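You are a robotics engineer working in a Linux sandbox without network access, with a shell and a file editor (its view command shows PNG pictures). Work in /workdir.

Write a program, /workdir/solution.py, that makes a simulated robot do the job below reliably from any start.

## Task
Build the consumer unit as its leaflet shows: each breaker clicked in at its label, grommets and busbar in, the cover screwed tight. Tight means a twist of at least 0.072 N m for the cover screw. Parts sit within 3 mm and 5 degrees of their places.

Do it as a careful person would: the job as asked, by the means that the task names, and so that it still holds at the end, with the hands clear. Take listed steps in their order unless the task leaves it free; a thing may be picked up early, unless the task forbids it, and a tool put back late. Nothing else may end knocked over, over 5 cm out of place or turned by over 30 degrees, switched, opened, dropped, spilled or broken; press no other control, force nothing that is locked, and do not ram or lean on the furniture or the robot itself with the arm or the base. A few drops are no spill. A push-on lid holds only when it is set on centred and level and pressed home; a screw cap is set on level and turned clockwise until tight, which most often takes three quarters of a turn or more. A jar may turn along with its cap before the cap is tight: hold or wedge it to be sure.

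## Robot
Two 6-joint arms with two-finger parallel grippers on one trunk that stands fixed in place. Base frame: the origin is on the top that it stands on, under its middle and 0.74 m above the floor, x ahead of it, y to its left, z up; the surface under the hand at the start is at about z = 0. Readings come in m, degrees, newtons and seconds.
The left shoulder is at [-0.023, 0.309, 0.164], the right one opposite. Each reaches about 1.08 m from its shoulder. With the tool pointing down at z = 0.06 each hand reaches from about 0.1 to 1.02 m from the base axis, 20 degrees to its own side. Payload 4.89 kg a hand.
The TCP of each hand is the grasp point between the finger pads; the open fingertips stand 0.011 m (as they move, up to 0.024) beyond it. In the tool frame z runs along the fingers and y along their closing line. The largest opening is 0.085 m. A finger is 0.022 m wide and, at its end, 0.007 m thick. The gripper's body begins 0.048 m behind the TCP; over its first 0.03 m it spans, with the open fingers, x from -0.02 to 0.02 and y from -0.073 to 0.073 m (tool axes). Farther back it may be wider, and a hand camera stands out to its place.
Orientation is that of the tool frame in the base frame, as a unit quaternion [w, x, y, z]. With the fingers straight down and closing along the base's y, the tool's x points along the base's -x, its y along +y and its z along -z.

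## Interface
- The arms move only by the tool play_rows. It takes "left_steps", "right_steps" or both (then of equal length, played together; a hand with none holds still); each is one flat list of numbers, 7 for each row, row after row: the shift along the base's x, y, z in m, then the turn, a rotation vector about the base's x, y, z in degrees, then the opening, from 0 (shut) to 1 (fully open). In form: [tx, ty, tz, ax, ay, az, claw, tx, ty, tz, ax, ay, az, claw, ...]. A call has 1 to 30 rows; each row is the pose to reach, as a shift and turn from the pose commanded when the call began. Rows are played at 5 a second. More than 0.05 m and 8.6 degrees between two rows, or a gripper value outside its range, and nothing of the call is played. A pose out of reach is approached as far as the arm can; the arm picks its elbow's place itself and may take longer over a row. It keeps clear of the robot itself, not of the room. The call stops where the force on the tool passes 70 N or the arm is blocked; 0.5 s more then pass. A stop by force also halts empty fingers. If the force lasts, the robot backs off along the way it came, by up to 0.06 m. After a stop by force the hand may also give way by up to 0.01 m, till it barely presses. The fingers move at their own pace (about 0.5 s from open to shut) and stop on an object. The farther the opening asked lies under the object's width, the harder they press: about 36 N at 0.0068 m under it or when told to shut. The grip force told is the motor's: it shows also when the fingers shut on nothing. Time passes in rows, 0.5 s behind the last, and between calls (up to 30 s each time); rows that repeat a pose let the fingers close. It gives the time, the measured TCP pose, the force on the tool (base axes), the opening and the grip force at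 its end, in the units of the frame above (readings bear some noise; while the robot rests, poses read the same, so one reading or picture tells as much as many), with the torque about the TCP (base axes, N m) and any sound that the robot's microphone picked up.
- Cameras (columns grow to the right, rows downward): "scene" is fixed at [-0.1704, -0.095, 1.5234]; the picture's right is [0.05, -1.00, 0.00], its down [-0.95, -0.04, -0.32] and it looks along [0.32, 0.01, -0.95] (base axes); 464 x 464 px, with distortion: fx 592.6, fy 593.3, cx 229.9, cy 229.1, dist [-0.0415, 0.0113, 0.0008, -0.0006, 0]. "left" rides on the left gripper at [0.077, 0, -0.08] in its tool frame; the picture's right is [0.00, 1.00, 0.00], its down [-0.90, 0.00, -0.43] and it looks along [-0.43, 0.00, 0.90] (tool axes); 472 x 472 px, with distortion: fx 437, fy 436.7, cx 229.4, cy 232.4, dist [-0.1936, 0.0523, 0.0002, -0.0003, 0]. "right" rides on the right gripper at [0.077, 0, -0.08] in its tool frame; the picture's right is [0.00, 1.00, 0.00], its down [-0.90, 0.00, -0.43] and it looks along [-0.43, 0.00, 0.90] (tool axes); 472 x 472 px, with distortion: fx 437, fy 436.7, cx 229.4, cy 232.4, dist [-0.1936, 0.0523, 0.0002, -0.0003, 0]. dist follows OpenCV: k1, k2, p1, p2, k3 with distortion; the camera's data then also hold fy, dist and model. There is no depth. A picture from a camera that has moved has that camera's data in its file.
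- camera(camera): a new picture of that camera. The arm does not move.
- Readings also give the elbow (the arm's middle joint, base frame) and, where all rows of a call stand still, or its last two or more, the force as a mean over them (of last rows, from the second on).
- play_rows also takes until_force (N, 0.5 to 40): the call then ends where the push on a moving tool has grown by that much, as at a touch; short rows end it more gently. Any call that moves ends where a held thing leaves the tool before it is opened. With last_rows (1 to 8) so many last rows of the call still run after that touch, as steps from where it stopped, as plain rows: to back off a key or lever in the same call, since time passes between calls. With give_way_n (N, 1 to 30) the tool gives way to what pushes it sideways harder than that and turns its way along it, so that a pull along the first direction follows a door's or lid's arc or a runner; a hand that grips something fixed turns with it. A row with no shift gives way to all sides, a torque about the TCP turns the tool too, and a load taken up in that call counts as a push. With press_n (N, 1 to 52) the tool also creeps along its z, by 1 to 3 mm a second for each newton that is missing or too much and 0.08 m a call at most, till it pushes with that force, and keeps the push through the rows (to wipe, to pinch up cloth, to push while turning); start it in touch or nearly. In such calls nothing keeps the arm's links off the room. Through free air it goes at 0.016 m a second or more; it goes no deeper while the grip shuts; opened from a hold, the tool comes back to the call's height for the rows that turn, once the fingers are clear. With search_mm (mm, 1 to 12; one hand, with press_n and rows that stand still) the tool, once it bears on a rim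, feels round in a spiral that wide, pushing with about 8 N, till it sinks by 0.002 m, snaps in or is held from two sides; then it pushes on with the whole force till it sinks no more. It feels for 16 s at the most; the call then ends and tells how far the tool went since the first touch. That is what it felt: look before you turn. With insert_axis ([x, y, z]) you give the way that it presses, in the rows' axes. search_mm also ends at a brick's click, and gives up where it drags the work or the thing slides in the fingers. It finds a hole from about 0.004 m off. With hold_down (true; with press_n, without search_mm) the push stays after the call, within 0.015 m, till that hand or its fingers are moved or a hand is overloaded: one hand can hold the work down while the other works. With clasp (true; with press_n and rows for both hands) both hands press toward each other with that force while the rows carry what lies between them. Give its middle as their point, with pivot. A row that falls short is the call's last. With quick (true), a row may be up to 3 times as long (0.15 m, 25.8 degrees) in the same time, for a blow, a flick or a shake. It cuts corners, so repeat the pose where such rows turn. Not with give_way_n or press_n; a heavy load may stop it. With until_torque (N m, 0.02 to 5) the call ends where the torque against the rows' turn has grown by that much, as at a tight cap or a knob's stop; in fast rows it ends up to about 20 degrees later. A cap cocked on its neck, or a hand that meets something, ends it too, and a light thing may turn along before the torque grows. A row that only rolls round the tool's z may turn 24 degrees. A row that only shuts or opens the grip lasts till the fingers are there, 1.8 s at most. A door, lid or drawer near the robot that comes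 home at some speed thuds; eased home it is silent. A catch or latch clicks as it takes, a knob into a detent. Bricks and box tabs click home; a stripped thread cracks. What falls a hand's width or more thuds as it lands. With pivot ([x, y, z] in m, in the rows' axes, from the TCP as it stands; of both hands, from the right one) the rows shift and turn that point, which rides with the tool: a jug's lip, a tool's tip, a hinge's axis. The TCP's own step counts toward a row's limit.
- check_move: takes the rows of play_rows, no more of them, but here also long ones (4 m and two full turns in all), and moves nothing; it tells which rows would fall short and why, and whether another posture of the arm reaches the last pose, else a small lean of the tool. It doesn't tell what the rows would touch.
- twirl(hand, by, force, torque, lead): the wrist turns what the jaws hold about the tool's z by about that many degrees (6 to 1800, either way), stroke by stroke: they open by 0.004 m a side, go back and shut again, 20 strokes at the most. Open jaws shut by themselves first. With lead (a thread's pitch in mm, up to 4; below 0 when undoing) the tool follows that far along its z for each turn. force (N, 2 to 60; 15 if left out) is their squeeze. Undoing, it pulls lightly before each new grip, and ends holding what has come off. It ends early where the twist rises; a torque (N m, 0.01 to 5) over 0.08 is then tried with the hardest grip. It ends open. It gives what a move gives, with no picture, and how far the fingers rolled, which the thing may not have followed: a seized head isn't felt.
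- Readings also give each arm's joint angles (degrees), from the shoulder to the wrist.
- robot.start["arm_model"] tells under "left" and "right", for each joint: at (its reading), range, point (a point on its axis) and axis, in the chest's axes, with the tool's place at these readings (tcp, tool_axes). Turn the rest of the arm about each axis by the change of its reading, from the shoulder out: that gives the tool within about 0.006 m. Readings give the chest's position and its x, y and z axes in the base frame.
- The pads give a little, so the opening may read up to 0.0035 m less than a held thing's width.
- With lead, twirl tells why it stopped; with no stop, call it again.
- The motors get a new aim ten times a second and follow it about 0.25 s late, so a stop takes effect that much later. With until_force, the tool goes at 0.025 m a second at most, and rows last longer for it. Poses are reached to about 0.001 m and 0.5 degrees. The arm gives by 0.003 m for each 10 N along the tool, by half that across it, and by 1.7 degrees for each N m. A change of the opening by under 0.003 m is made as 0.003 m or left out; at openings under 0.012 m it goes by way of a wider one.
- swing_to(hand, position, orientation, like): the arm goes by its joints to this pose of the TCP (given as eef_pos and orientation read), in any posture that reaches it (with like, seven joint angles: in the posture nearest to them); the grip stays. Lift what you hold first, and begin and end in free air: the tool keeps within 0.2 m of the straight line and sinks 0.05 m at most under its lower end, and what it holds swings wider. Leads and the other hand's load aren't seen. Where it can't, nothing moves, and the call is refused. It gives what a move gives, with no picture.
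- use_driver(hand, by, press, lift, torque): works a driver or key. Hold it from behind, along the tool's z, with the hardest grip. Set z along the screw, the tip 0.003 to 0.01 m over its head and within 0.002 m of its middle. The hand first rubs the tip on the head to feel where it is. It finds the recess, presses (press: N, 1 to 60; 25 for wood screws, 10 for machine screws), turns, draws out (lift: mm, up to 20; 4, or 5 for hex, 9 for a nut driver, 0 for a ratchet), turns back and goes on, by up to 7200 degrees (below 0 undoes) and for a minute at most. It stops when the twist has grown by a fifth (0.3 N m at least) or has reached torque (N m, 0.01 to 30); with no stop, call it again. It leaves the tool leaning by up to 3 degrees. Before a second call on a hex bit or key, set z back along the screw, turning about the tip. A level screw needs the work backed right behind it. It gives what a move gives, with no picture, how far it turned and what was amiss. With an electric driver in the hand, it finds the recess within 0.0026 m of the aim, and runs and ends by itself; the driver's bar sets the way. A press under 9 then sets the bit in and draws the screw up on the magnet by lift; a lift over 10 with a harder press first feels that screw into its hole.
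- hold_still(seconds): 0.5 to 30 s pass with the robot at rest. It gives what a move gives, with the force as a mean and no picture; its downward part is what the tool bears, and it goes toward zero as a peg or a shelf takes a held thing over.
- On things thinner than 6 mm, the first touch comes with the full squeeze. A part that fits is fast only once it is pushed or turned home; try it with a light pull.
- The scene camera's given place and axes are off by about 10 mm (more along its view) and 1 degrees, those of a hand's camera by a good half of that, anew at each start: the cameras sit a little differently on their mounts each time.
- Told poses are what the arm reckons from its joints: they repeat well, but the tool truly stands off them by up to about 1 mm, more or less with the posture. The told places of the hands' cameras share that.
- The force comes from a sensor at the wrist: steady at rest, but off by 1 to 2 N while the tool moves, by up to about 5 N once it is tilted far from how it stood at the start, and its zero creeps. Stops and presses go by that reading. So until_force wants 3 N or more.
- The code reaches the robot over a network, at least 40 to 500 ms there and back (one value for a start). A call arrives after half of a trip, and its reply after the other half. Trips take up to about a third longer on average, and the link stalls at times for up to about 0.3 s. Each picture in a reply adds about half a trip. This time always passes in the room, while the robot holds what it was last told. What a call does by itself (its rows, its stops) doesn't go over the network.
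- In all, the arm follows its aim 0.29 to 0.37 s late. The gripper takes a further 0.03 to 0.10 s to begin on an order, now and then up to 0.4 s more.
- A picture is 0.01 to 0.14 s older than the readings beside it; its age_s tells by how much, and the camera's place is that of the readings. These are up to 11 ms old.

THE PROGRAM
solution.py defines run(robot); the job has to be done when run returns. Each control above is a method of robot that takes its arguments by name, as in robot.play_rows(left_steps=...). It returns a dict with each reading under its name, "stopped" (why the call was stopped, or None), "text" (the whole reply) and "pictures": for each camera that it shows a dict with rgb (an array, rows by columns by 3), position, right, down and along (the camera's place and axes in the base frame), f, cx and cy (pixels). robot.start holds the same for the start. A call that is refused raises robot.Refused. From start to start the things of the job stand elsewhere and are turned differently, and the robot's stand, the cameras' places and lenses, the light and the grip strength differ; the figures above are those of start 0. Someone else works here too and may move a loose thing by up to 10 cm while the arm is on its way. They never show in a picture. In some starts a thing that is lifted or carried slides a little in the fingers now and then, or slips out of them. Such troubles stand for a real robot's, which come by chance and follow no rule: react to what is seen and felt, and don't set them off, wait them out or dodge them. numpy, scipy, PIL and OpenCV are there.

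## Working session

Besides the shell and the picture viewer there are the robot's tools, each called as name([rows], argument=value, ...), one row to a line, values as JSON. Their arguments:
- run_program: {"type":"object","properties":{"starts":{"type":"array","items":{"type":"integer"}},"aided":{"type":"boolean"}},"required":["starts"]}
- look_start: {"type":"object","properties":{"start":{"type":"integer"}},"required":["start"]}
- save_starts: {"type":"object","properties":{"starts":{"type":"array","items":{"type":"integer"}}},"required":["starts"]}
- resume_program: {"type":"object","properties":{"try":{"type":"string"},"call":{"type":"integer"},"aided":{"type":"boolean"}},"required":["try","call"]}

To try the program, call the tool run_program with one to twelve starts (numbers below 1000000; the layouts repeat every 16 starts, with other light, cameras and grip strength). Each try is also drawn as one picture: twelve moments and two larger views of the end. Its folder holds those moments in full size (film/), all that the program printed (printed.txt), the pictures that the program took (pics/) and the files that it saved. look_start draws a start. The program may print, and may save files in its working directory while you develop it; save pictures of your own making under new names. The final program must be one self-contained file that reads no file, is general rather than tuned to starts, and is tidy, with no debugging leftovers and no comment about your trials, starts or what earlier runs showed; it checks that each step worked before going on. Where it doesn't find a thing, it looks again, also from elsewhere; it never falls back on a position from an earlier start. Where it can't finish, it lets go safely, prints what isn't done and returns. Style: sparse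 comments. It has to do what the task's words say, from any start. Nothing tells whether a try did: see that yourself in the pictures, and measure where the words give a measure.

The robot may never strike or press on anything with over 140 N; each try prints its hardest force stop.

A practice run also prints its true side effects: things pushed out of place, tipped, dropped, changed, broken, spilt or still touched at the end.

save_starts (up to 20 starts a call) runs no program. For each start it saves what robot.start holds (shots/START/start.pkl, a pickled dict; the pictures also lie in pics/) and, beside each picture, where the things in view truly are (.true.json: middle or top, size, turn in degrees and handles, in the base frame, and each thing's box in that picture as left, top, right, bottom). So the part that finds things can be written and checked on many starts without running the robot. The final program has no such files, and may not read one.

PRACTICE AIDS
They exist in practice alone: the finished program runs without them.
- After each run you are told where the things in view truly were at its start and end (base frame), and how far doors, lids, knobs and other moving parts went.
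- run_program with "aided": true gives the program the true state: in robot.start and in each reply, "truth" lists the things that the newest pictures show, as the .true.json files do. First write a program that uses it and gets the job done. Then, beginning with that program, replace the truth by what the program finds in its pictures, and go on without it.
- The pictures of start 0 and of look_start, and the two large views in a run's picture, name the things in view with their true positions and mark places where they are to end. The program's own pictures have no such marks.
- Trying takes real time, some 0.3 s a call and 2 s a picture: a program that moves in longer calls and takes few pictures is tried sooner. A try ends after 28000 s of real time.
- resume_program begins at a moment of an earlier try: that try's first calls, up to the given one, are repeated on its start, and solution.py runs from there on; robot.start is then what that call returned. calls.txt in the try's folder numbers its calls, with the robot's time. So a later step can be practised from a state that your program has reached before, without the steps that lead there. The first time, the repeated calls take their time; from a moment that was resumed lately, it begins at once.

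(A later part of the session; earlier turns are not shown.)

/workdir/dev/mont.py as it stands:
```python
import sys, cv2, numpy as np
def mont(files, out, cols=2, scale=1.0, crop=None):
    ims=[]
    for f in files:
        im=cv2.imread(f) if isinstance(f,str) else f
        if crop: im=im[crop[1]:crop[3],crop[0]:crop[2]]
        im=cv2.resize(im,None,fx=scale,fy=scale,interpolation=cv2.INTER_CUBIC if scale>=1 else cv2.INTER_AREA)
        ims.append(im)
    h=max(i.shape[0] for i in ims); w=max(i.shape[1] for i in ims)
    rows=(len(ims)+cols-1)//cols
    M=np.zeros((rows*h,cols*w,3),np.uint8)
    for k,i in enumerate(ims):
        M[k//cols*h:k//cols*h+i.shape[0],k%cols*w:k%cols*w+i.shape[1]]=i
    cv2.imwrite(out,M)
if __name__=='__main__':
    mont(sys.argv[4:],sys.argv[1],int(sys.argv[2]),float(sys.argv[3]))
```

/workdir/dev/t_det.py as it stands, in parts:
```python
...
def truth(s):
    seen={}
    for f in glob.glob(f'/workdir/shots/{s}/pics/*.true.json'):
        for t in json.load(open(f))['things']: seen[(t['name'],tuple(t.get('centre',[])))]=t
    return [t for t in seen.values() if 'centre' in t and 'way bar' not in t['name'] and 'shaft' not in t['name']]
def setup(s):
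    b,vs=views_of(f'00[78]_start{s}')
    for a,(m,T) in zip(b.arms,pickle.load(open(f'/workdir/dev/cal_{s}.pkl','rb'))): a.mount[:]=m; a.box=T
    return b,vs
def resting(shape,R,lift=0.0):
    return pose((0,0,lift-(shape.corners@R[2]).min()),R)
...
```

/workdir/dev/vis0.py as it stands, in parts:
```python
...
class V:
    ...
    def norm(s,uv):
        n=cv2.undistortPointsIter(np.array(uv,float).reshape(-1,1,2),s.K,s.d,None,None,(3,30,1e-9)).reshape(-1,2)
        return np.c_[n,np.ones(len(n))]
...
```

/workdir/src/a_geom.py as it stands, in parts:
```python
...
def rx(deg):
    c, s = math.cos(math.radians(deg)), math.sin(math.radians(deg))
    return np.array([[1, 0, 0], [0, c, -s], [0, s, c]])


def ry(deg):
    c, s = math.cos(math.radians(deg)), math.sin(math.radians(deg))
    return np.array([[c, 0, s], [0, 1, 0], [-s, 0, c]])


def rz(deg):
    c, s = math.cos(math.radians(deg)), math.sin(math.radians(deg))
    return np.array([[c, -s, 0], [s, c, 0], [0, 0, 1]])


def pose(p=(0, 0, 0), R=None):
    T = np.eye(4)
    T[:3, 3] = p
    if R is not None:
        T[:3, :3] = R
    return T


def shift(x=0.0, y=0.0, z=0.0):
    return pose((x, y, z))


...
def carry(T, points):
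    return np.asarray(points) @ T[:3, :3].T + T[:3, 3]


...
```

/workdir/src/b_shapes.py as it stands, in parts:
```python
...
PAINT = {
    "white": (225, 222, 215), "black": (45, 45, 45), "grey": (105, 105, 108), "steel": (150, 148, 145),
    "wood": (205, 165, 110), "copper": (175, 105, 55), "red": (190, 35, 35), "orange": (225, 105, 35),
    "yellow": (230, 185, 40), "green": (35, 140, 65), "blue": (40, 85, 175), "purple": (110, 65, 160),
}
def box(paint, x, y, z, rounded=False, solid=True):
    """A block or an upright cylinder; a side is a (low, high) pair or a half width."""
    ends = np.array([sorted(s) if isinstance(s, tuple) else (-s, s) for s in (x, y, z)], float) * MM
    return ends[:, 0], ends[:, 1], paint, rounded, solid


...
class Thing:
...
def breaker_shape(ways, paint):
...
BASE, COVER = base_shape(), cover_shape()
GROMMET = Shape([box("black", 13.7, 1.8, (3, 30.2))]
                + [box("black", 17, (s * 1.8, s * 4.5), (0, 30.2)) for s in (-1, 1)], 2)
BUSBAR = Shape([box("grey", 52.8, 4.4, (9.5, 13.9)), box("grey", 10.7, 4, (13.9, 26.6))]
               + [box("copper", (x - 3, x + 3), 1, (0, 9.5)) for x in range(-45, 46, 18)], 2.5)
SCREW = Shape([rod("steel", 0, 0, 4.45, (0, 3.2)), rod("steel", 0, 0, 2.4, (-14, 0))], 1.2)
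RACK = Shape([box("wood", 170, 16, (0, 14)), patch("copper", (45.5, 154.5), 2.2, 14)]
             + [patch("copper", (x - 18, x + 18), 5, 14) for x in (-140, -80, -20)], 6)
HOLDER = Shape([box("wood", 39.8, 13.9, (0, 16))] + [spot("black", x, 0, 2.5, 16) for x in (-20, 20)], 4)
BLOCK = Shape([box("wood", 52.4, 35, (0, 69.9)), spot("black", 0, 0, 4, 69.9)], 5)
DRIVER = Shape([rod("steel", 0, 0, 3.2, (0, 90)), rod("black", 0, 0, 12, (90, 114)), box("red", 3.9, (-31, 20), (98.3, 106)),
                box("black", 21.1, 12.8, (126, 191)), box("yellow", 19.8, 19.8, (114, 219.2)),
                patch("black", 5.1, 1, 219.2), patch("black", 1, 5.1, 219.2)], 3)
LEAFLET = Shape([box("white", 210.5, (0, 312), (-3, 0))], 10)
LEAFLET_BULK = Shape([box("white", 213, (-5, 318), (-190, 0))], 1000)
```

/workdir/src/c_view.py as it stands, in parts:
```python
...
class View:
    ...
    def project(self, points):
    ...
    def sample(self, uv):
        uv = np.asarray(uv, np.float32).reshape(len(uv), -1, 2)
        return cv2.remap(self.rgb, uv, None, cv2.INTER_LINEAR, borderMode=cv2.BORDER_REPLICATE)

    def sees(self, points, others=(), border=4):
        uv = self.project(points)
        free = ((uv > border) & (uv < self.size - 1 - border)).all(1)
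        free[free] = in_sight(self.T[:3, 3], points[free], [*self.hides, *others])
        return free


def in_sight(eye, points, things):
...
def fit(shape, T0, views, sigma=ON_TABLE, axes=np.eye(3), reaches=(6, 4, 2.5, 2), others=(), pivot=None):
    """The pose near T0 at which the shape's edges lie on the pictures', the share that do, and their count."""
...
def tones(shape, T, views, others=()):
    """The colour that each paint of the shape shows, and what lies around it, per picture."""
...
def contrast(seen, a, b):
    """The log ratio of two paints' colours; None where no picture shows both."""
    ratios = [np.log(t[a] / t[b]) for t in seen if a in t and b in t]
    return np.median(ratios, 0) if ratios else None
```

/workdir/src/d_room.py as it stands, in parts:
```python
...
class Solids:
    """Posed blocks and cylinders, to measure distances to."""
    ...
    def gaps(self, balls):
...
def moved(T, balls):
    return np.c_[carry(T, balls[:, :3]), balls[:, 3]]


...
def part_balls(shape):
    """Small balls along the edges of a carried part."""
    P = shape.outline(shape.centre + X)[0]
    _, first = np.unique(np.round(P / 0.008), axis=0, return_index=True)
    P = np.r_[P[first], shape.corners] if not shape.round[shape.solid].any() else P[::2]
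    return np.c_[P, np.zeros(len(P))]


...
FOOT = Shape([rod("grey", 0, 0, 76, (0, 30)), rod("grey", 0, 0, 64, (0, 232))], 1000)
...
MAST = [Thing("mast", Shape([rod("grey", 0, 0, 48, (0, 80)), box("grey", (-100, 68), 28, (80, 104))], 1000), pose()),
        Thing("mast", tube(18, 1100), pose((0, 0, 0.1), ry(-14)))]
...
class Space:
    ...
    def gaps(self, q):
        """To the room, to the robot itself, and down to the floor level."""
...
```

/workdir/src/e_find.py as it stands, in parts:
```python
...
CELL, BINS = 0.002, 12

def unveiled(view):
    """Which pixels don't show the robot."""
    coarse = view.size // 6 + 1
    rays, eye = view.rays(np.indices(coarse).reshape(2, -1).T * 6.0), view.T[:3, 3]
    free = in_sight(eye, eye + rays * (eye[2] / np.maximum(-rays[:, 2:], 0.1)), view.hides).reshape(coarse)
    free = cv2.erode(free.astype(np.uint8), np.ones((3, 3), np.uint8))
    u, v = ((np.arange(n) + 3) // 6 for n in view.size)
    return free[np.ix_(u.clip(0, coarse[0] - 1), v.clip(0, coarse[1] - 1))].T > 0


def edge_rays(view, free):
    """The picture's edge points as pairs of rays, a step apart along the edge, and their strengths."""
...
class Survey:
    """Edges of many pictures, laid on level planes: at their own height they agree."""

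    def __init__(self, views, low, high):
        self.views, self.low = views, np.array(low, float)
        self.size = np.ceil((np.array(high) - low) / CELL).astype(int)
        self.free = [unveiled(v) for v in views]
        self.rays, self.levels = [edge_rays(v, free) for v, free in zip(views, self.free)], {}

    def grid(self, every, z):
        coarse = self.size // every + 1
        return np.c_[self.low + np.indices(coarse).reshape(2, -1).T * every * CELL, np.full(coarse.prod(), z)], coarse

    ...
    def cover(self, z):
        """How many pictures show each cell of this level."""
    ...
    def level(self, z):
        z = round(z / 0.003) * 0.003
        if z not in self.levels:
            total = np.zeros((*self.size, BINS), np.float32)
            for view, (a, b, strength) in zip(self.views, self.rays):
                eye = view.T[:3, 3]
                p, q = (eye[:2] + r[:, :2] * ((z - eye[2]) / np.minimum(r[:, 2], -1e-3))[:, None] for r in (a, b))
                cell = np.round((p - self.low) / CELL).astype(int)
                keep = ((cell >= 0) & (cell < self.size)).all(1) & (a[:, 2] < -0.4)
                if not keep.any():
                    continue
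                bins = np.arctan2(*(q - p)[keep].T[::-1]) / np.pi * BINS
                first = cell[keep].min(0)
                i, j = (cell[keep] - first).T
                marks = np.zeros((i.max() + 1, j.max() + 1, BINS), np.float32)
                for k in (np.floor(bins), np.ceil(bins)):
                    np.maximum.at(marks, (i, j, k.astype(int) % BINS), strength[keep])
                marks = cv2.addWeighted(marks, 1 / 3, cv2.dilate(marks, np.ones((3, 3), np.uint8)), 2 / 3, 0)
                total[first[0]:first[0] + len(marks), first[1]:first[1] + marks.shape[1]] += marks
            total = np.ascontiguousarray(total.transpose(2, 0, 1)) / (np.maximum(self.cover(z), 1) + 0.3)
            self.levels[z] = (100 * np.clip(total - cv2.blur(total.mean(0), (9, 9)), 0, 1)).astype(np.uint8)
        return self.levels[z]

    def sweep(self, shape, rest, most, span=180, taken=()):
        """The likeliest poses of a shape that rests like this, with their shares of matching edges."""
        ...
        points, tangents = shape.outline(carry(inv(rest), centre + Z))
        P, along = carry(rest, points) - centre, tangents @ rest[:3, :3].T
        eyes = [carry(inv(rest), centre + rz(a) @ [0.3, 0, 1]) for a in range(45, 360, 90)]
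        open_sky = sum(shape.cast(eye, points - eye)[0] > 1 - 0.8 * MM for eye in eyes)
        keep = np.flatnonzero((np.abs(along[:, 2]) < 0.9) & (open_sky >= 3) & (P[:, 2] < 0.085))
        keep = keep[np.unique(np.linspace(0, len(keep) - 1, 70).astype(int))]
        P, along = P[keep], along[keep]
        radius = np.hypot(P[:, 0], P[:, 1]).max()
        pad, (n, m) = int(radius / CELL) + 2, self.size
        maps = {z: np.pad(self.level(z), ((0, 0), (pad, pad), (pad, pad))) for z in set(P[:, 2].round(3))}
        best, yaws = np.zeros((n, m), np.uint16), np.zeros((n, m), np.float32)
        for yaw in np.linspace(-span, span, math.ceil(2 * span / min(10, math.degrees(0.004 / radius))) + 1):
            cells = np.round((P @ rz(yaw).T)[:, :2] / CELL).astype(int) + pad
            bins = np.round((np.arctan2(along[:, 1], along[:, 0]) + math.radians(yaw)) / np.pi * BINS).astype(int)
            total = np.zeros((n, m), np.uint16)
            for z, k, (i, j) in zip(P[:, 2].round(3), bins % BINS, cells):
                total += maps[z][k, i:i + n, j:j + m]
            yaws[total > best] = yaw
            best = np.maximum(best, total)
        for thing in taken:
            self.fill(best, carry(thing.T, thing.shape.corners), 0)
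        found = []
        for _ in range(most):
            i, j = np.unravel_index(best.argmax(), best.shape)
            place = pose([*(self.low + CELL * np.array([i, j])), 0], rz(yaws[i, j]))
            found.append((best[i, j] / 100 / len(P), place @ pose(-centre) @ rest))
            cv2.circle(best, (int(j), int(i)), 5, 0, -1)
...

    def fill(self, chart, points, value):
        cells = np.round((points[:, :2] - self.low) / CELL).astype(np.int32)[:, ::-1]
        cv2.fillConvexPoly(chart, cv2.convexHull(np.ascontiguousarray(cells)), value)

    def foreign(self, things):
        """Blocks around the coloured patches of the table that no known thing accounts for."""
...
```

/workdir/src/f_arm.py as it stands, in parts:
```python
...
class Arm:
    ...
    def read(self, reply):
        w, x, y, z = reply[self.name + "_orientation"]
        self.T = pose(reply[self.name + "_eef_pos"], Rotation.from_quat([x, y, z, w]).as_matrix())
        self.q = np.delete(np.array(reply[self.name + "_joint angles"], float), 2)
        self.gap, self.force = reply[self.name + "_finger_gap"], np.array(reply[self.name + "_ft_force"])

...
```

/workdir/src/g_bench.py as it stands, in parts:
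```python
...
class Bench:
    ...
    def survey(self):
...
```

View /workdir/v/a.png

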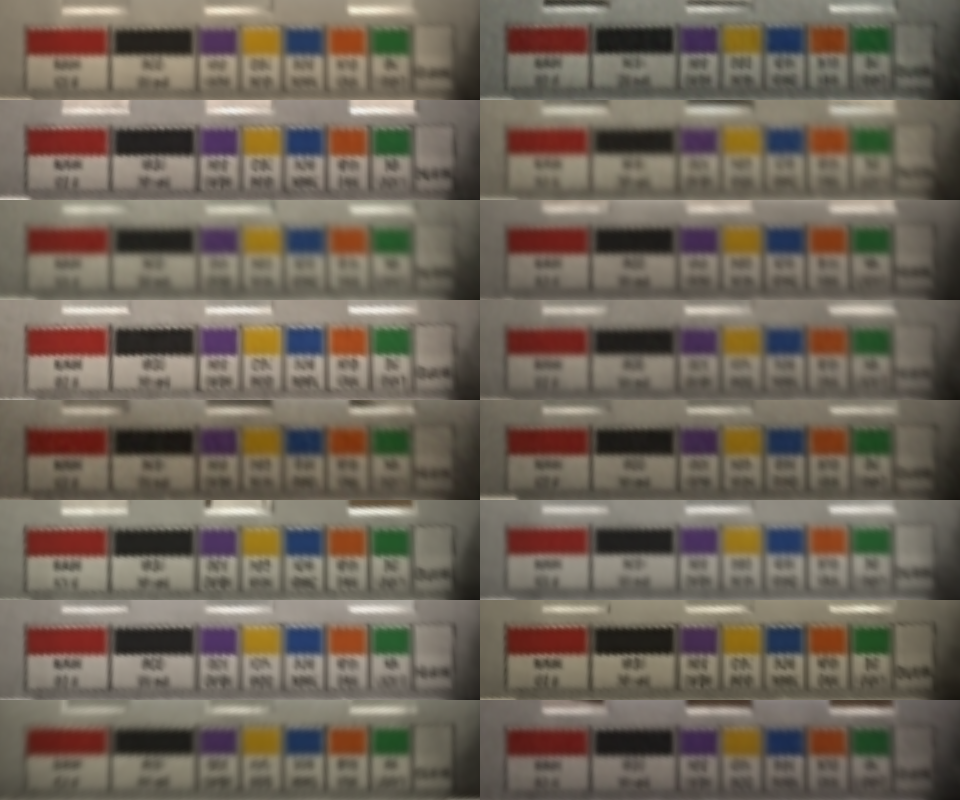

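```bash
cd /workdir && python3 - <<'E'
import re
s=open('src/e_find.py').read()
s=s.replace('''def unveiled(view):
    """Which pixels don't show the robot."""
    coarse = view.size // 6 + 1
    rays, eye = view.rays(np.indices(coarse).reshape(2, -1).T * 6.0), view.T[:3, 3]
    free = in_sight(eye, eye + rays * (eye[2] / np.maximum(-rays[:, 2:], 0.1)), view.hides).reshape(coarse)
    free = cv2.erode(free.astype(np.uint8), np.ones((3, 3), np.uint8))
    u, v = ((np.arange(n) + 3) // 6 for n in view.size)
    return free[np.ix_(u.clip(0, coarse[0] - 1), v.clip(0, coarse[1] - 1))].T > 0
''','''def unveiled(view, known):
    """Which pixels show neither the robot nor a known thing."""
    coarse = view.size // 4 + 1
    rays, eye = view.rays(np.indices(coarse).reshape(2, -1).T * 4.0), view.T[:3, 3]
    ground = eye + rays * (eye[2] / np.maximum(-rays[:, 2:], 0.1))
    free = in_sight(eye, ground, [*view.hides, *known]).reshape(coarse)
    free = cv2.erode(free.astype(np.uint8), np.ones((3, 3), np.uint8))
    u, v = ((np.arange(n) + 2) // 4 for n in view.size)
    return free[np.ix_(u.clip(0, coarse[0] - 1), v.clip(0, coarse[1] - 1))].T > 0
''')
s=s.replace('''    def __init__(self, views, low, high):
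        self.views, self.low = views, np.array(low, float)''','''    def __init__(self, views, low, high, known=()):
        self.views, self.low = views, np.array(low, float)''').replace("self.free = [unveiled(v) for v in views]","self.free = [unveiled(v, known) for v in views]")
s=s.replace('''            yaws[total > best] = yaw
''','''            if slim:
                step = np.round(rz(yaw)[:2, :2] @ slim / CELL).astype(int)
                total = cv2.subtract(total, (np.roll(total, step, (0, 1)) + np.roll(total, -step, (0, 1))) // 3)
            yaws[total > best] = yaw
''')
s=s.replace('''        pad, (n, m) = int(radius / CELL) + 2, self.size
''','''        size = np.ptp(P, axis=0)
        slim = [1.1 * size[0], 0] if size[0] > 1.5 * size[1] and size[1] < 0.03 else None
        pad, (n, m) = int(radius / CELL) + 2, self.size
''')
open('src/e_find.py','w').write(s)
E
cat > dev/t_det2.py <<'E'
from t_det import *
for s in map(int,sys.argv[1:]):
    b,vs=setup(s); t=time.time(); y0=b.arms[0].box[1,3]
    S=Survey(vs,(-0.06,y0-0.58),(0.7,y0+0.62)); tr=truth(s)
    B1,B2=breaker_shape(1,None),breaker_shape(2,None); I=np.eye(3)
    known=[Thing('box',BASE,b.arms[0].box)]; robot=[MAST[0]]+[Thing('foot',FOOT,pose(a.chain.base)) for a in b.arms]
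    for name,sh,rest,n,m_ in [('leaf',LEAFLET,pose((0,0,.005),rx(55)),4,1),('cover',COVER,shift(z=.006),2,1),('rack',RACK,pose(),2,1),('holder',HOLDER,pose(),2,1),('block',BLOCK,pose(),2,1),
        ('B1',B1,pose(),7,6),('B2',B2,pose(),2,2),('B2ly',B2,resting(B2,ry(90)),3,2),('for',0,0,0,0),('grom',GROMMET,pose(),6,3),('bus',BUSBAR,pose(),3,1),('busly',BUSBAR,resting(BUSBAR,rx(90)),2,1),('for2',0,0,0,0),('screw',SCREW,pose((0,0,.0044),ry(80)),6,2)]:
        if name=='for':
            F=S.foreign(known); robot+=F; t=time.time(); S=Survey(vs,(-0.06,y0-0.58),(0.7,y0+0.62),known+F); print(s,'foreign',time.time()-t,[(np.round(f.T[:2,3],2).tolist(),np.round(f.shape.half[0,:2],2).tolist()) for f in F]); continue
        if name=='for2':
            S=Survey(vs,(-0.06,y0-0.58),(0.7,y0+0.62),known+F); continue
        t=time.time(); f=S.sweep(sh,rest,n,taken=known+robot); t1=time.time()-t; o=[]; R=[]
        for sc,T in f:
            T,s2,c=fit(sh,T,vs,reaches=(5,3,2,2),others=known); m=carry(T,sh.centre); k=min(tr,key=lambda q:np.linalg.norm(q['centre']-m)); d=np.linalg.norm(k['centre']-m)
            to=tones(sh,T,vs,known); p=list(PAINT)[sh.paint[0]]; c=contrast(to,p,'around'); R.append((s2,T))
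            o.append(f"{sc:.2f}/{s2:.2f}/{c.mean() if c is not None else 9:.1f} "+(f"{k['name'][:6]}{d*1000:.0f}" if d<0.012 else f"({m[0]:.2f},{m[1]:.2f})"))
        for s2,T in sorted(R,key=lambda r:-r[0])[:m_]:
            if s2>0.53 and all(np.linalg.norm(carry(T,sh.centre)-k.middle)>0.016 for k in known if k.name!='rack'):
                known.append(Thing(name,sh,T))
                if name=='leaf': known.append(Thing(name,LEAFLET_BULK,T))
                if name=='block': known.append(Thing(name,DRIVER,T@shift(z=.006)))
        if name in('grom','bus','busly','screw'): print(s,name,'%.1f %.1f'%(t1,time.time()-t-t1),' | '.join(o),flush=True)
E
cd dev; export OMP_NUM_THREADS=1 OPENBLAS_NUM_THREADS=1; (python3 t_det2.py 0 2 > o1 2>&1 & python3 t_det2.py 8 13 > o2 2>&1; wait); cat o1 o2
```

```text
0 foreign 4.003086805343628 [([0.63, -0.56], [0.04, 0.04]), ([0.32, 0.54], [0.07, 0.09])]
0 grom 0.3 2.1 0.51/0.70/-0.9 cable 2 | 0.47/0.72/-1.2 cable 2 | 0.42/0.59/-0.8 cable 2 | 0.38/0.32/-0.4 (0.22,-0.35) | 0.35/0.48/-0.6 (0.24,0.22) | 0.35/0.31/-0.5 cable 9
0 bus 0.6 2.8 0.47/0.39/0.3 (0.37,0.15) | 0.45/0.40/0.3 (0.35,0.15) | 0.40/0.39/0.0 (0.34,0.15)
0 busly 0.6 1.8 0.49/0.32/0.4 (0.37,0.15) | 0.45/0.33/0.2 (0.38,0.15)
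0 screw 0.6 1.5 0.72/0.26/-0.3 (0.46,-0.38) | 0.69/0.22/0.1 (0.34,0.14) | 0.69/0.21/-0.1 (0.52,-0.21) | 0.68/0.25/0.1 (0.22,-0.34) | 0.68/0.27/-0.3 (0.47,-0.36) | 0.68/0.27/0.3 (0.37,0.14)
2 foreign 3.91087007522583 [([0.64, -0.56], [0.04, 0.05]), ([0.33, 0.54], [0.07, 0.09])]
2 grom 0.2 0.8 0.46/0.76/-0.9 cable 1 | 0.40/0.44/-0.0 (0.68,-0.33) | 0.37/0.42/-0.0 (0.68,-0.32) | 0.36/0.30/-0.1 (0.06,-0.13) | 0.34/0.26/-0.2 (0.39,-0.26) | 0.34/0.49/0.1 (0.68,-0.30)
2 bus 0.5 0.7 0.46/0.60/-0.2 comb b2 | 0.37/0.29/-0.1 (0.22,0.52) | 0.37/0.25/-0.1 (0.22,0.51)
2 busly 0.5 0.3 0.30/0.30/-0.1 (0.22,0.52) | 0.29/0.26/-0.1 (0.22,0.51)
2 screw 0.6 1.5 0.73/0.31/0.0 (0.31,0.16) | 0.71/0.26/-0.0 (0.40,0.40) | 0.70/0.30/-0.0 (0.27,0.22) | 0.67/0.29/-0.1 (0.43,-0.35) | 0.65/0.21/-0.1 (0.26,0.02) | 0.64/0.45/-0.2 (0.28,0.23)
8 foreign 4.042644500732422 [([0.64, -0.51], [0.06, 0.04]), ([0.33, 0.59], [0.07, 0.09])]
8 grom 0.3 1.5 0.46/0.80/-0.6 cable 1 | 0.45/0.57/-0.9 cable 1 | 0.41/0.36/-0.6 (0.29,-0.34) | 0.38/0.70/-0.7 (0.03,0.19) | 0.37/0.33/-0.3 (0.22,-0.13) | 0.35/0.34/0.1 (0.20,-0.24)
8 bus 0.6 2.1 0.32/0.30/-0.1 (0.20,-0.29) | 0.32/0.36/-0.9 (0.37,0.18) | 0.31/0.26/-0.1 (0.19,0.04)
8 busly 0.6 1.8 0.40/0.29/-0.4 (0.36,0.19) | 0.39/0.29/-0.5 (0.35,0.19)
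8 screw 0.6 2.3 0.77/0.26/-0.0 (0.35,0.18) | 0.75/0.26/-0.0 (0.37,0.18) | 0.72/0.29/-0.0 (0.26,-0.06) | 0.70/0.30/-0.0 (0.34,0.18) | 0.69/0.23/-0.1 (0.49,-0.04) | 0.69/0.33/-0.1 (0.26,-0.05)
13 foreign 3.7666542530059814 [([0.61, -0.55], [0.05, 0.03]), ([0.33, 0.54], [0.07, 0.09])]
13 grom 0.2 1.1 0.49/0.69/-0.8 cable 2 | 0.43/0.80/-0.7 (0.05,0.15) | 0.41/0.43/-0.0 (0.66,0.33) | 0.41/0.29/-0.2 (0.30,-0.40) | 0.37/0.50/0.1 (0.68,-0.29) | 0.35/0.36/-0.4 (0.06,0.16)
13 bus 0.5 1.9 0.35/0.26/-0.1 (0.19,0.01) | 0.33/0.23/-0.1 (0.19,0.03) | 0.33/0.41/-0.1 (0.37,0.28)
13 busly 0.5 1.6 0.34/0.29/-0.1 (0.19,-0.02) | 0.33/0.27/-0.1 (0.19,-0.03)
13 screw 0.5 1.5 0.71/0.29/-0.2 (0.32,0.26) | 0.70/0.31/-0.2 (0.27,-0.17) | 0.68/0.27/-0.2 (0.16,-0.29) | 0.68/0.33/-0.1 (0.32,0.47) | 0.66/0.23/-0.1 (0.26,0.05) | 0.66/0.22/-0.1 (0.26,-0.09)
```

```bash
cd /workdir/dev; export OMP_NUM_THREADS=1 OPENBLAS_NUM_THREADS=1; cat > t_x.py <<'E'
from t_det import *
s=int(sys.argv[1]); b,vs=setup(s); y0=b.arms[0].box[1,3]
S=Survey(vs,(-0.06,y0-0.58),(0.7,y0+0.62))
def mosaic(z):
    g,c=S.grid(1,z); out=[]
    for v,f in zip(vs,S.free):
        uv=v.project(g); ok=((uv>1)&(uv<v.size-2)).all(1); u,w=np.clip(uv,0,v.size-1).astype(int).T; ok&=f[w,u]
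        col=v.sample(uv.reshape(*c,2)); col=col/np.median(col.reshape(-1,3)[ok],0)*110; col[~ok.reshape(c)]=np.nan; out.append(col)
    return np.nan_to_num(np.nanmedian(out,0))[:-1,:-1]
a=mosaic(0.003)[::-1,::-1,::-1].clip(0,255).astype(np.uint8)
c=(S.cover(0.003)*20)[::-1,::-1].clip(0,255).astype(np.uint8)
l=(S.level(0.003).max(0)*2.5)[::-1,::-1].astype(np.uint8)
l2=(S.level(0.014).max(0)*2.5)[::-1,::-1].astype(np.uint8)
mont([a]+[cv2.cvtColor(x,cv2.COLOR_GRAY2BGR) for x in (c,l,l2)],'/workdir/v/a.png',2,1.2)
E
python3 t_x.py 0 2>/dev/null
```

```text
(no output)
```

View /workdir/v/a.png

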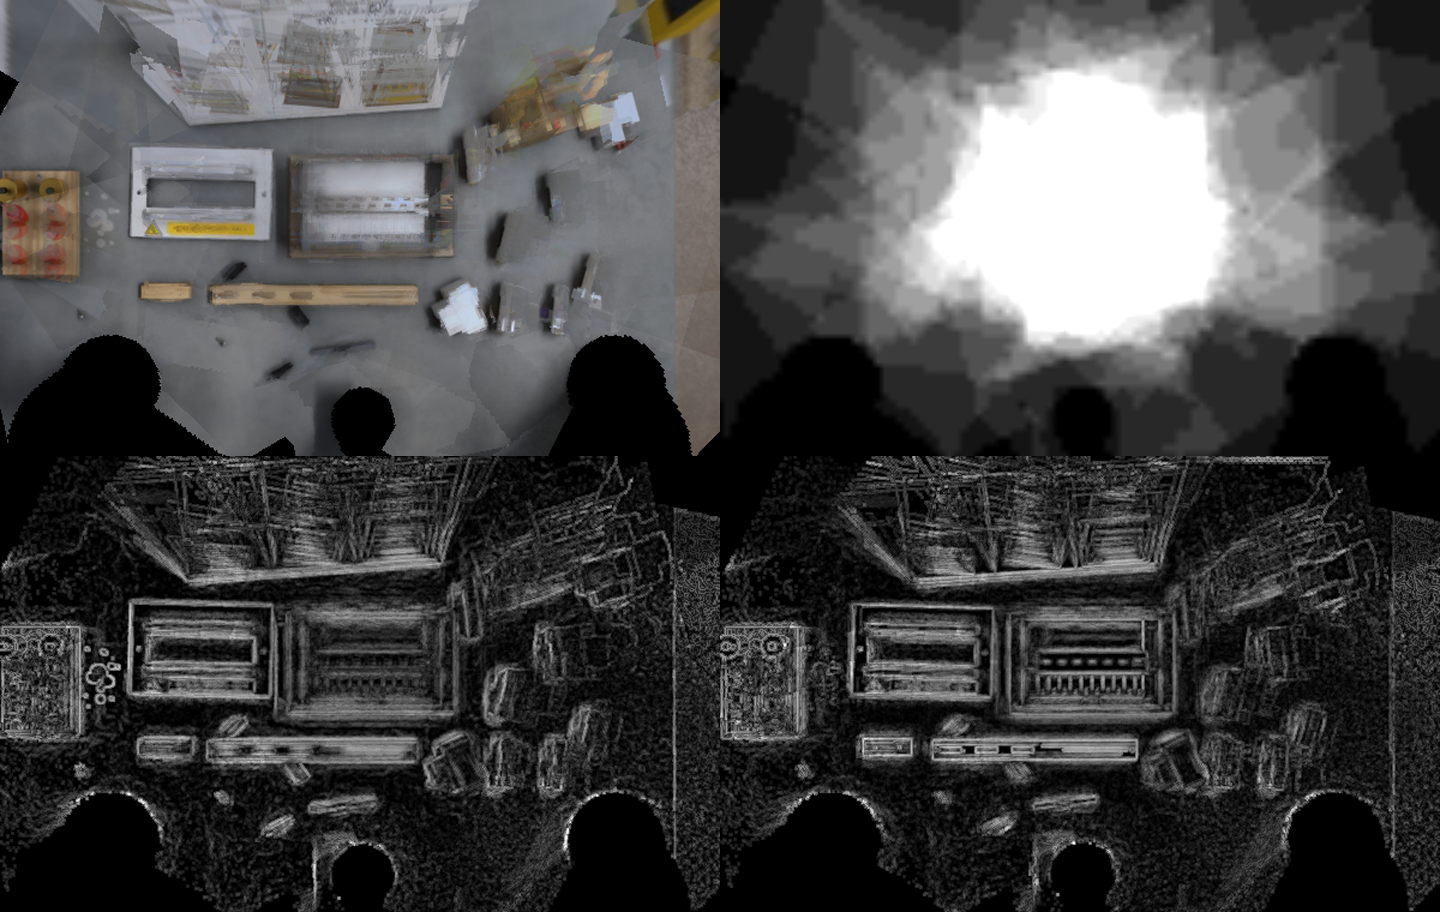

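```bash
cd /workdir && python3 - <<'E'
s=open('src/e_find.py').read()
s=s.replace('''        self.free = [unveiled(v, known) for v in views]
        self.rays, self.levels = [edge_rays(v, free) for v, free in zip(views, self.free)], {}
''','''        self.free = [unveiled(v, v.hides) for v in views]
        self.forget([])

    def forget(self, known):
        """Leaves out the edges that these things account for."""
        self.rays = [edge_rays(v, free & unveiled(v, known)) for v, free in zip(self.views, self.free)]
        self.levels = {}
''').replace("def __init__(self, views, low, high, known=()):","def __init__(self, views, low, high):")
s=s.replace('''def unveiled(view, known):
    """Which pixels show neither the robot nor a known thing."""''','''def unveiled(view, things):
    """Which pixels show none of these things."""''').replace("[*view.hides, *known]","things")
s=s.replace("(np.maximum(self.cover(z), 1) + 0.3)","(np.maximum(self.cover(z), 1) + 0.7)")
open('src/e_find.py','w').write(s)
s=open('dev/t_det2.py').read()
s=s.replace("S=Survey(vs,(-0.06,y0-0.58),(0.7,y0+0.62),known+F)","S.forget(known+F)")
open('dev/t_det2.py','w').write(s)
E
cd dev; export OMP_NUM_THREADS=1 OPENBLAS_NUM_THREADS=1; (python3 t_det2.py 0 2 > o1 2>&1 & python3 t_det2.py 8 13 > o2 2>&1; wait); cat o1 o2; python3 - <<'E'
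from t_det import *
for s in range(16):
    print(s,[(t['centre'],t['yaw'],t['tilt']) for t in truth(s) if 'screw' in t['name'] and 'driver' not in t['name']])
E
```

```text
0 foreign 3.343151569366455 [([0.63, -0.56], [0.04, 0.04]), ([0.32, 0.54], [0.07, 0.09])]
0 grom 0.2 1.9 0.44/0.70/-0.9 cable 2 | 0.43/0.72/-1.2 cable 2 | 0.37/0.57/-0.8 cable 2 | 0.31/0.36/-0.9 (0.17,-0.12) | 0.30/0.35/-0.5 cable 8 | 0.30/0.47/-0.9 cable 7
0 bus 0.5 1.3 0.37/0.49/-0.2 comb b2 | 0.30/0.42/-0.2 comb b8 | 0.28/0.28/-0.2 comb b11
0 busly 0.5 1.1 0.26/0.30/-0.2 comb b11 | 0.25/0.29/-0.2 (0.13,0.04)
0 screw 0.7 1.1 0.43/0.31/-0.1 (0.11,0.06) | 0.42/0.26/-0.2 (0.05,-0.34) | 0.41/0.35/-0.1 (0.08,-0.33) | 0.41/0.26/-0.0 (0.14,-0.38) | 0.39/0.31/-0.1 (0.17,-0.21) | 0.39/0.26/-0.1 (0.07,-0.33)
2 foreign 3.526602029800415 [([0.64, -0.56], [0.04, 0.05]), ([0.33, 0.54], [0.07, 0.09])]
2 grom 0.2 0.8 0.42/0.76/-0.9 cable 1 | 0.34/0.43/-0.0 (0.68,-0.33) | 0.30/0.43/-0.0 (0.67,-0.33) | 0.28/0.42/-0.0 (0.67,-0.34) | 0.25/0.44/-0.5 cable 12 | 0.24/0.46/-0.6 cable 8
2 bus 0.5 1.6 0.44/0.60/-0.2 comb b2 | 0.31/0.42/-0.2 comb b12 | 0.30/0.44/-0.2 (0.12,0.03)
2 busly 0.5 1.3 0.25/0.30/-0.2 (0.14,0.04) | 0.23/0.40/-0.2 (0.12,0.04)
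2 screw 0.5 0.8 0.40/0.28/-0.1 (0.14,-0.39) | 0.39/0.30/-0.3 (0.06,-0.34) | 0.37/0.33/-0.2 (0.05,-0.34) | 0.36/0.35/0.1 (0.12,-0.24) | 0.36/0.27/-0.1 (0.28,-0.21) | 0.35/0.29/-0.1 (0.15,-0.23)
8 foreign 3.4514541625976562 [([0.64, -0.51], [0.06, 0.04]), ([0.33, 0.59], [0.07, 0.09])]
8 grom 0.2 1.0 0.43/0.57/-0.9 cable 1 | 0.39/0.80/-0.6 cable 1 | 0.33/0.70/-0.7 (0.03,0.19) | 0.27/0.34/-0.3 (0.28,-0.34) | 0.25/0.37/-0.0 (0.68,-0.29) | 0.23/0.40/-0.4 cable 8
8 bus 0.5 2.2 0.23/0.33/-0.2 comb b9 | 0.22/0.45/-0.3 comb b10 | 0.21/0.34/-0.2 comb b12
8 busly 0.6 1.8 0.31/0.57/-0.2 comb b1 | 0.25/0.47/-0.2 (0.14,0.04)
8 screw 0.6 1.0 0.35/0.26/-0.0 (0.14,-0.38) | 0.34/0.22/-0.1 (0.29,-0.33) | 0.32/0.26/-0.1 (0.26,-0.35) | 0.32/0.33/-0.1 (0.29,-0.34) | 0.30/0.31/-0.0 (0.28,-0.35) | 0.30/0.30/0.0 (0.44,-0.47)
13 foreign 3.6557044982910156 [([0.61, -0.55], [0.05, 0.03]), ([0.33, 0.54], [0.07, 0.09])]
13 grom 0.2 1.8 0.48/0.69/-0.8 cable 2 | 0.37/0.80/-0.7 (0.05,0.15) | 0.30/0.36/-0.4 (0.06,0.16) | 0.30/0.39/-0.0 (0.67,-0.31) | 0.28/0.39/-0.5 cable 10 | 0.25/0.36/-0.3 (0.05,0.16)
13 bus 0.4 0.6 0.21/0.33/-0.1 (0.14,-0.27) | 0.20/0.33/-0.3 (0.12,-0.27) | 0.19/0.23/-0.2 (-0.00,0.08)
13 busly 0.5 0.3 0.18/0.19/-0.4 (0.01,0.07) | 0.18/0.21/-0.1 (0.06,0.16)
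13 screw 0.6 0.8 0.41/0.27/-0.1 (0.14,-0.39) | 0.39/0.21/-0.1 (0.14,0.45) | 0.39/0.30/-0.1 (0.07,0.17) | 0.38/0.31/-0.1 (0.08,-0.34) | 0.37/0.21/-0.1 (0.14,0.39) | 0.35/0.29/-0.2 (0.15,-0.14)
0 []
1 [([0.254, 0.265, 0.003], 82.0, 80)]
2 []
3 []
4 []
5 []
6 [([0.164, 0.397, 0.003], 156.0, 80)]
7 [([0.203, 0.388, 0.004], 22.0, 79)]
8 [([0.132, 0.289, 0.004], 148.0, 79), ([0.175, 0.241, 0.004], 69.0, 79)]
9 [([0.259, 0.364, 0.004], 175.0, 79), ([0.142, 0.307, 0.003], -107.0, 80)]
10 []
11 [([0.245, 0.405, 0.003], 84.0, 80)]
12 [([0.182, 0.401, 0.003], 50.0, 80)]
13 [([0.254, 0.447, 0.004], 133.0, 79)]
14 []
15 []
```

```bash
cd /workdir/dev; export OMP_NUM_THREADS=1 OPENBLAS_NUM_THREADS=1; cat > t_x.py <<'E'
from t_det import *
ims=[]
for s in (1,6,7,8,9,11,12,13):
    b,vs=setup(s)
    for t in truth(s):
        if 'screw' in t['name'] and 'driver' not in t['name']:
            c=np.array(t['centre']); L=sorted([v for v in vs if v.sees(c[None],border=30)[0]],key=lambda v:np.linalg.norm(v.T[:3,3]-c))
            row=[]
            for v in (L*3)[:4]:
                u=v.project(c); row.append(cv2.resize(cv2.getRectSubPix(v.rgb[...,::-1].astype(np.uint8),(40,40),tuple(map(float,u))),None,fx=4,fy=4,interpolation=cv2.INTER_CUBIC))
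            ims+=row; print(s,len(L),[round(np.linalg.norm(v.T[:3,3]-c),2) for v in L])
mont(ims,'/workdir/v/a.png',8)
E
python3 t_x.py
```

```text
1 7 [np.float64(0.42), np.float64(0.43), np.float64(0.44), np.float64(0.44), np.float64(0.45), np.float64(0.58), np.float64(0.58)]
6 2 [np.float64(0.4), np.float64(0.43)]
7 2 [np.float64(0.42), np.float64(0.43)]
8 2 [np.float64(0.4), np.float64(0.42)]
8 3 [np.float64(0.41), np.float64(0.41), np.float64(0.45)]
9 4 [np.float64(0.42), np.float64(0.43), np.float64(0.43), np.float64(0.44)]
9 3 [np.float64(0.4), np.float64(0.42), np.float64(0.59)]
11 4 [np.float64(0.41), np.float64(0.43), np.float64(0.43), np.float64(0.45)]
12 2 [np.float64(0.41), np.float64(0.44)]
13 4 [np.float64(0.42), np.float64(0.43), np.float64(0.45), np.float64(0.46)]
```

View /workdir/v/a.png

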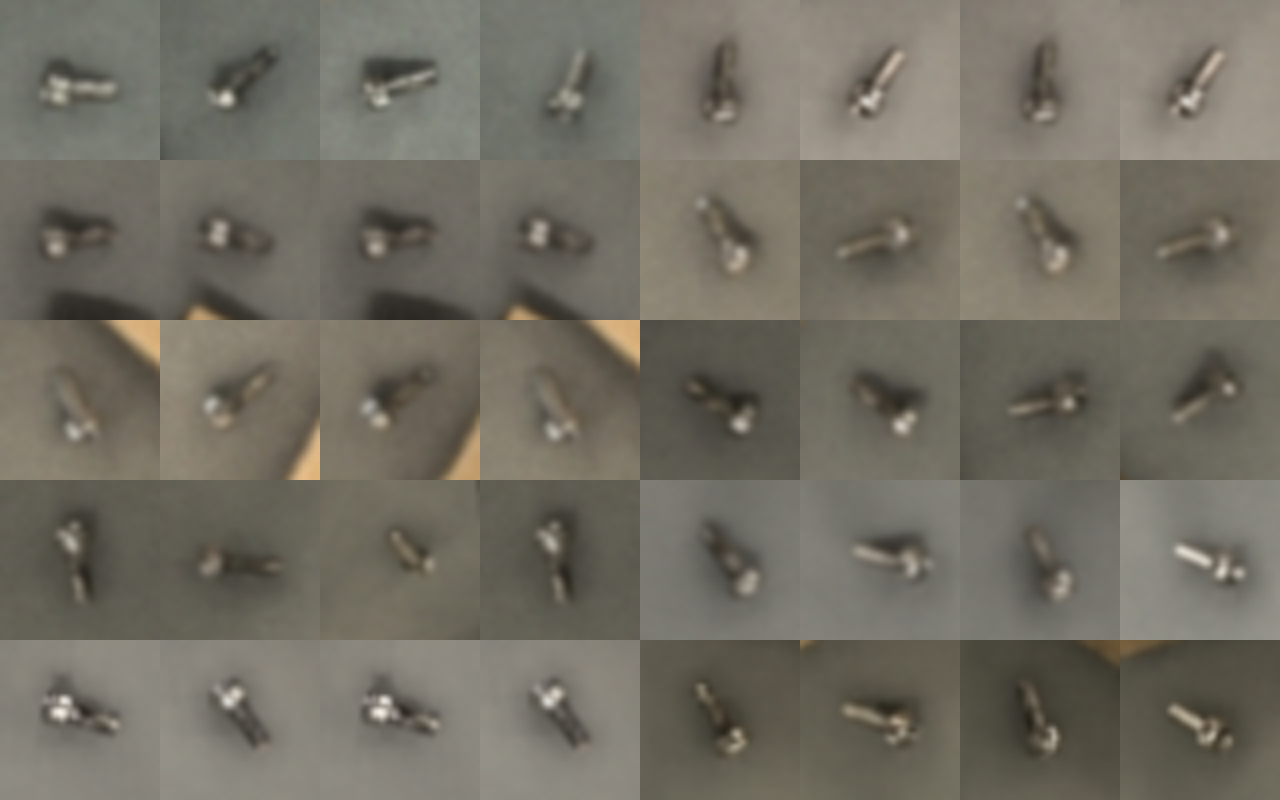

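```bash
cd /workdir && python3 - <<'E'
s=open('src/e_find.py').read()
s=s.replace('''        self.rays = [edge_rays(v, free & unveiled(v, known)) for v, free in zip(self.views, self.free)]
        self.levels = {}
''','''        self.bare = [free & unveiled(v, known) for v, free in zip(self.views, self.free)]
        self.rays, self.levels = [edge_rays(v, bare) for v, bare in zip(self.views, self.bare)], {}
''')
s=s.replace('''    def fill(self, chart, points, value):''','''    def specks(self, most):
        """Small, lone, glinting spots on the bare table, the plainest first."""
        grid, coarse = self.grid(1, 0.003)
        total, count = np.zeros((2, *coarse), np.float32)
        for view, bare in zip(self.views, self.bare):
            light = np.log(view.rgb.mean(2) + 8)
            busy = cv2.GaussianBlur(np.abs(light - cv2.GaussianBlur(light, (0, 0), 2.5)), (0, 0), 1.5)
            uv = view.project(grid).reshape(*coarse, 2).astype(np.float32)
            shown = cv2.remap(bare.astype(np.float32), uv, None, cv2.INTER_NEAREST)
            total += shown * np.sqrt(cv2.remap(busy, uv, None, cv2.INTER_LINEAR))
            count += shown
        busy = (total / (count + 0.1)) ** 2
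        ring = np.abs(np.hypot(*np.indices((21, 21)) - 10) - 8.5) < 1.5
        lone = cv2.GaussianBlur(busy, (0, 0), 2) - 0.6 * cv2.dilate(busy, ring.astype(np.uint8))
        lone[cv2.erode(count, np.ones((3, 3), np.uint8)) < 1] = 0
        found = []
        for _ in range(most):
            i, j = np.unravel_index(lone.argmax(), lone.shape)
            found.append((float(lone[i, j]), np.array([*(self.low + CELL * np.array([i, j])), 0.003])))
            cv2.circle(lone, (int(j), int(i)), 7, 0, -1)
        return found

    def fill(self, chart, points, value):''')
open('src/e_find.py','w').write(s)
E
cat > dev/t_det3.py <<'E'
from t_det import *
def overlaps(thing, others):
    balls = moved(thing.T, np.r_[part_balls(thing.shape), [[*thing.shape.centre, 0]]])
    return bool(others) and Solids(others).gaps(balls).min() < -0.003
def pick_out(survey, wanted, known, least=0.5):
    found=[]
    for name,shape,rests,count in wanted:
        for rest in rests:
            for _,T in survey.sweep(shape,rest,count+2,taken=known):
                T,score,_=fit(shape,T,survey.views,reaches=(5,3,2,2),others=known)
                found.append((score,count,Thing(name,shape,T)))
    things=[]; rej=[]
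    for score,count,thing in sorted(found,key=lambda f:-f[0]):
        if overlaps(thing,things): continue
        if score>least and sum(t.name==thing.name for t in things)<count: things.append(thing); thing.score=score
        else: rej.append(score)
    print(' '.join(f'{t.name}:{t.score:.2f}' for t in things),'/%.2f'%max(rej+[0]),end=' | ')
    return things
for s in map(int,sys.argv[1:]):
    b,vs=setup(s); t=time.time(); y0=b.arms[0].box[1,3]; print(s,end=' ')
    S=Survey(vs,(-0.06,y0-0.58),(0.7,y0+0.62)); tr=truth(s)
    B1,B2=breaker_shape(1,None),breaker_shape(2,None); I=np.eye(3)
    known=[Thing('box',BASE,b.arms[0].box),MAST[0]]+[Thing('foot',FOOT,pose(a.chain.base)) for a in b.arms]
    for w in [('leaf',LEAFLET,[pose((0,0,.005),rx(55))],1),('cover',COVER,[shift(z=.006)],1),('rack',RACK,[pose()],1),('holder',HOLDER,[pose()],1),('block',BLOCK,[pose()],1)]:
        known+=pick_out(S,[w],known)
        if known[-1].name=='leaf': known.append(Thing('leaf',LEAFLET_BULK,known[-1].T))
        if known[-1].name=='block': known.append(Thing('drv',DRIVER,known[-1].T@shift(z=.006)))
    known+=pick_out(S,[('B1',B1,[pose()],6),('B2',B2,[pose(),resting(B2,ry(90))],2)],known)
    known+=S.foreign(known); S.forget(known)
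    rack=next(k for k in known if k.name=='rack')
    known+=pick_out(S,[('grom',GROMMET,[pose()],3),('bus',BUSBAR,[pose(),resting(BUSBAR,rx(90))],1)],known,0.45)
    S.forget(known); sp=S.specks(5); print([round(x[0]*1000) for x in sp],'%.0f s'%(time.time()-t),flush=True)
    pickle.dump(([(k.name,k.T) for k in known],sp),open(f'inv_{s}.pkl','wb'))
    row=[]
    for _,c in sp:
        v=sorted([v for v in vs if v.sees(c[None],known)[0]] or vs,key=lambda v:np.linalg.norm(v.T[:3,3]-c))[0]
        row.append(cv2.resize(cv2.getRectSubPix(v.rgb[...,::-1].astype(np.uint8),(40,40),tuple(map(float,v.project(c)))),None,fx=2.5,fy=2.5,interpolation=cv2.INTER_CUBIC))
    mont(row,f'/workdir/v/sp{s}.png',5)
E
cd dev; export OMP_NUM_THREADS=1 OPENBLAS_NUM_THREADS=1; (python3 t_det3.py 0 1 2 3 4 5 6 7 > o1 2>&1 & python3 t_det3.py 8 9 10 11 12 13 14 15 > o2 2>&1; wait); cat o1 o2 | sed 's/B1://g'; python3 mont.py ../v/a.png 2 1 $(for i in $(seq 0 15); do echo ../v/sp$i.png; done)
```

```text
0 leaf:0.65 /0.59 | cover:0.68 /0.53 | rack:0.59 /0.00 | holder:0.70 /0.00 | block:0.65 /0.00 | 0.74 0.73 0.73 0.69 0.69 B2:0.69 0.61 B2:0.53 /0.51 | grom:0.72 grom:0.70 grom:0.57 bus:0.50 /0.47 | [89, 67, 61, 60, 49] 30 s
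1 leaf:0.51 /0.49 | cover:0.54 /0.44 |  /0.50 | holder:0.52 /0.33 | block:0.51 /0.26 | B2:0.66 0.57 /0.50 | Traceback (most recent call last):
  File "/workdir/dev/t_det3.py", line 30, in <module>
    rack=next(k for k in known if k.name=='rack')
StopIteration
8 leaf:0.71 /0.70 | cover:0.69 /0.54 | rack:0.72 /0.00 | holder:0.69 /0.00 | block:0.63 /0.27 | 0.67 0.66 0.66 0.66 B2:0.63 0.60 B2:0.60 0.59 /0.45 | grom:0.80 grom:0.70 grom:0.57 bus:0.57 /0.47 | [68, 61, 59, 54, 35] 31 s
9 leaf:0.70 /0.67 | cover:0.69 /0.52 | rack:0.71 /0.00 | holder:0.72 /0.00 | block:0.59 /0.00 | 0.66 0.63 B2:0.60 0.60 0.56 0.53 0.51 /0.49 | grom:0.74 grom:0.61 grom:0.59 bus:0.57 /0.46 | [108, 96, 74, 70, 54] 30 s
10  /0.50 | cover:0.63 /0.55 | rack:0.72 /0.00 | holder:0.75 /0.34 | block:0.51 /0.32 | B2:0.68 0.63 0.61 B2:0.61 0.60 0.57 0.56 0.54 /0.38 | grom:0.76 grom:0.76 grom:0.63 bus:0.61 /0.48 | [113, 112, 70, 56, 55] 32 s
11 leaf:0.69 /0.68 | cover:0.64 /0.48 | rack:0.66 /0.00 | holder:0.67 /0.00 | block:0.58 /0.23 | B2:0.70 0.69 0.63 0.61 B2:0.61 0.61 0.60 0.58 /0.43 | grom:0.82 grom:0.65 grom:0.57 bus:0.47 /0.36 | [92, 83, 67, 33, 30] 28 s
12 leaf:0.72 /0.68 | cover:0.79 /0.62 | rack:0.82 /0.00 | holder:0.83 /0.00 | block:0.67 /0.24 | B2:0.73 0.72 0.71 B2:0.69 0.69 0.67 0.66 0.66 /0.50 | grom:0.84 grom:0.79 grom:0.73 bus:0.60 /0.52 | [116, 88, 65, 38, 37] 30 s
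13 leaf:0.73 /0.71 | cover:0.74 /0.57 | rack:0.67 /0.00 | holder:0.68 /0.00 | block:0.69 /0.42 | 0.74 B2:0.71 0.70 0.69 0.68 B2:0.66 0.65 0.63 /0.59 | grom:0.80 grom:0.69 /0.39 | [119, 84, 82, 44, 38] 29 s
14 leaf:0.75 /0.69 | cover:0.76 /0.57 | rack:0.74 /0.00 | holder:0.80 /0.00 | block:0.66 /0.20 | 0.74 0.71 0.70 0.68 B2:0.68 0.67 B2:0.65 0.64 /0.50 | grom:0.76 grom:0.75 grom:0.66 bus:0.52 /0.53 | [98, 86, 52, 31, 29] 39 s
15 leaf:0.63 /0.42 | cover:0.76 /0.59 | rack:0.64 /0.00 | holder:0.76 /0.29 | block:0.57 /0.29 | B2:0.68 0.66 0.62 0.61 0.57 0.56 0.56 B2:0.51 /0.45 | grom:0.74 grom:0.72 grom:0.69 bus:0.51 /0.41 | [96, 91, 65, 60, 44] 37 s[ WARN:0@0.014] global loadsave.cpp:275 findDecoder imread_('../v/sp1.png'): can't open/read file: check file path/integrity
Traceback (most recent call last):
  File "/workdir/dev/mont.py", line 16, in <module>
    mont(sys.argv[4:],sys.argv[1],int(sys.argv[2]),float(sys.argv[3]))
    ~~~~^^^^^^^^^^^^^^^^^^^^^^^^^^^^^^^^^^^^^^^^^^^^^^^^^^^^^^^^^^^^^^
  File "/workdir/dev/mont.py", line 7, in mont
    im=cv2.resize(im,None,fx=scale,fy=scale,interpolation=cv2.INTER_CUBIC if scale>=1 else cv2.INTER_AREA)
cv2.error: OpenCV(4.12.0) /io/opencv/modules/imgproc/src/resize.cpp:4208: error: (-215:Assertion failed) !ssize.empty() in function 'resize'
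```

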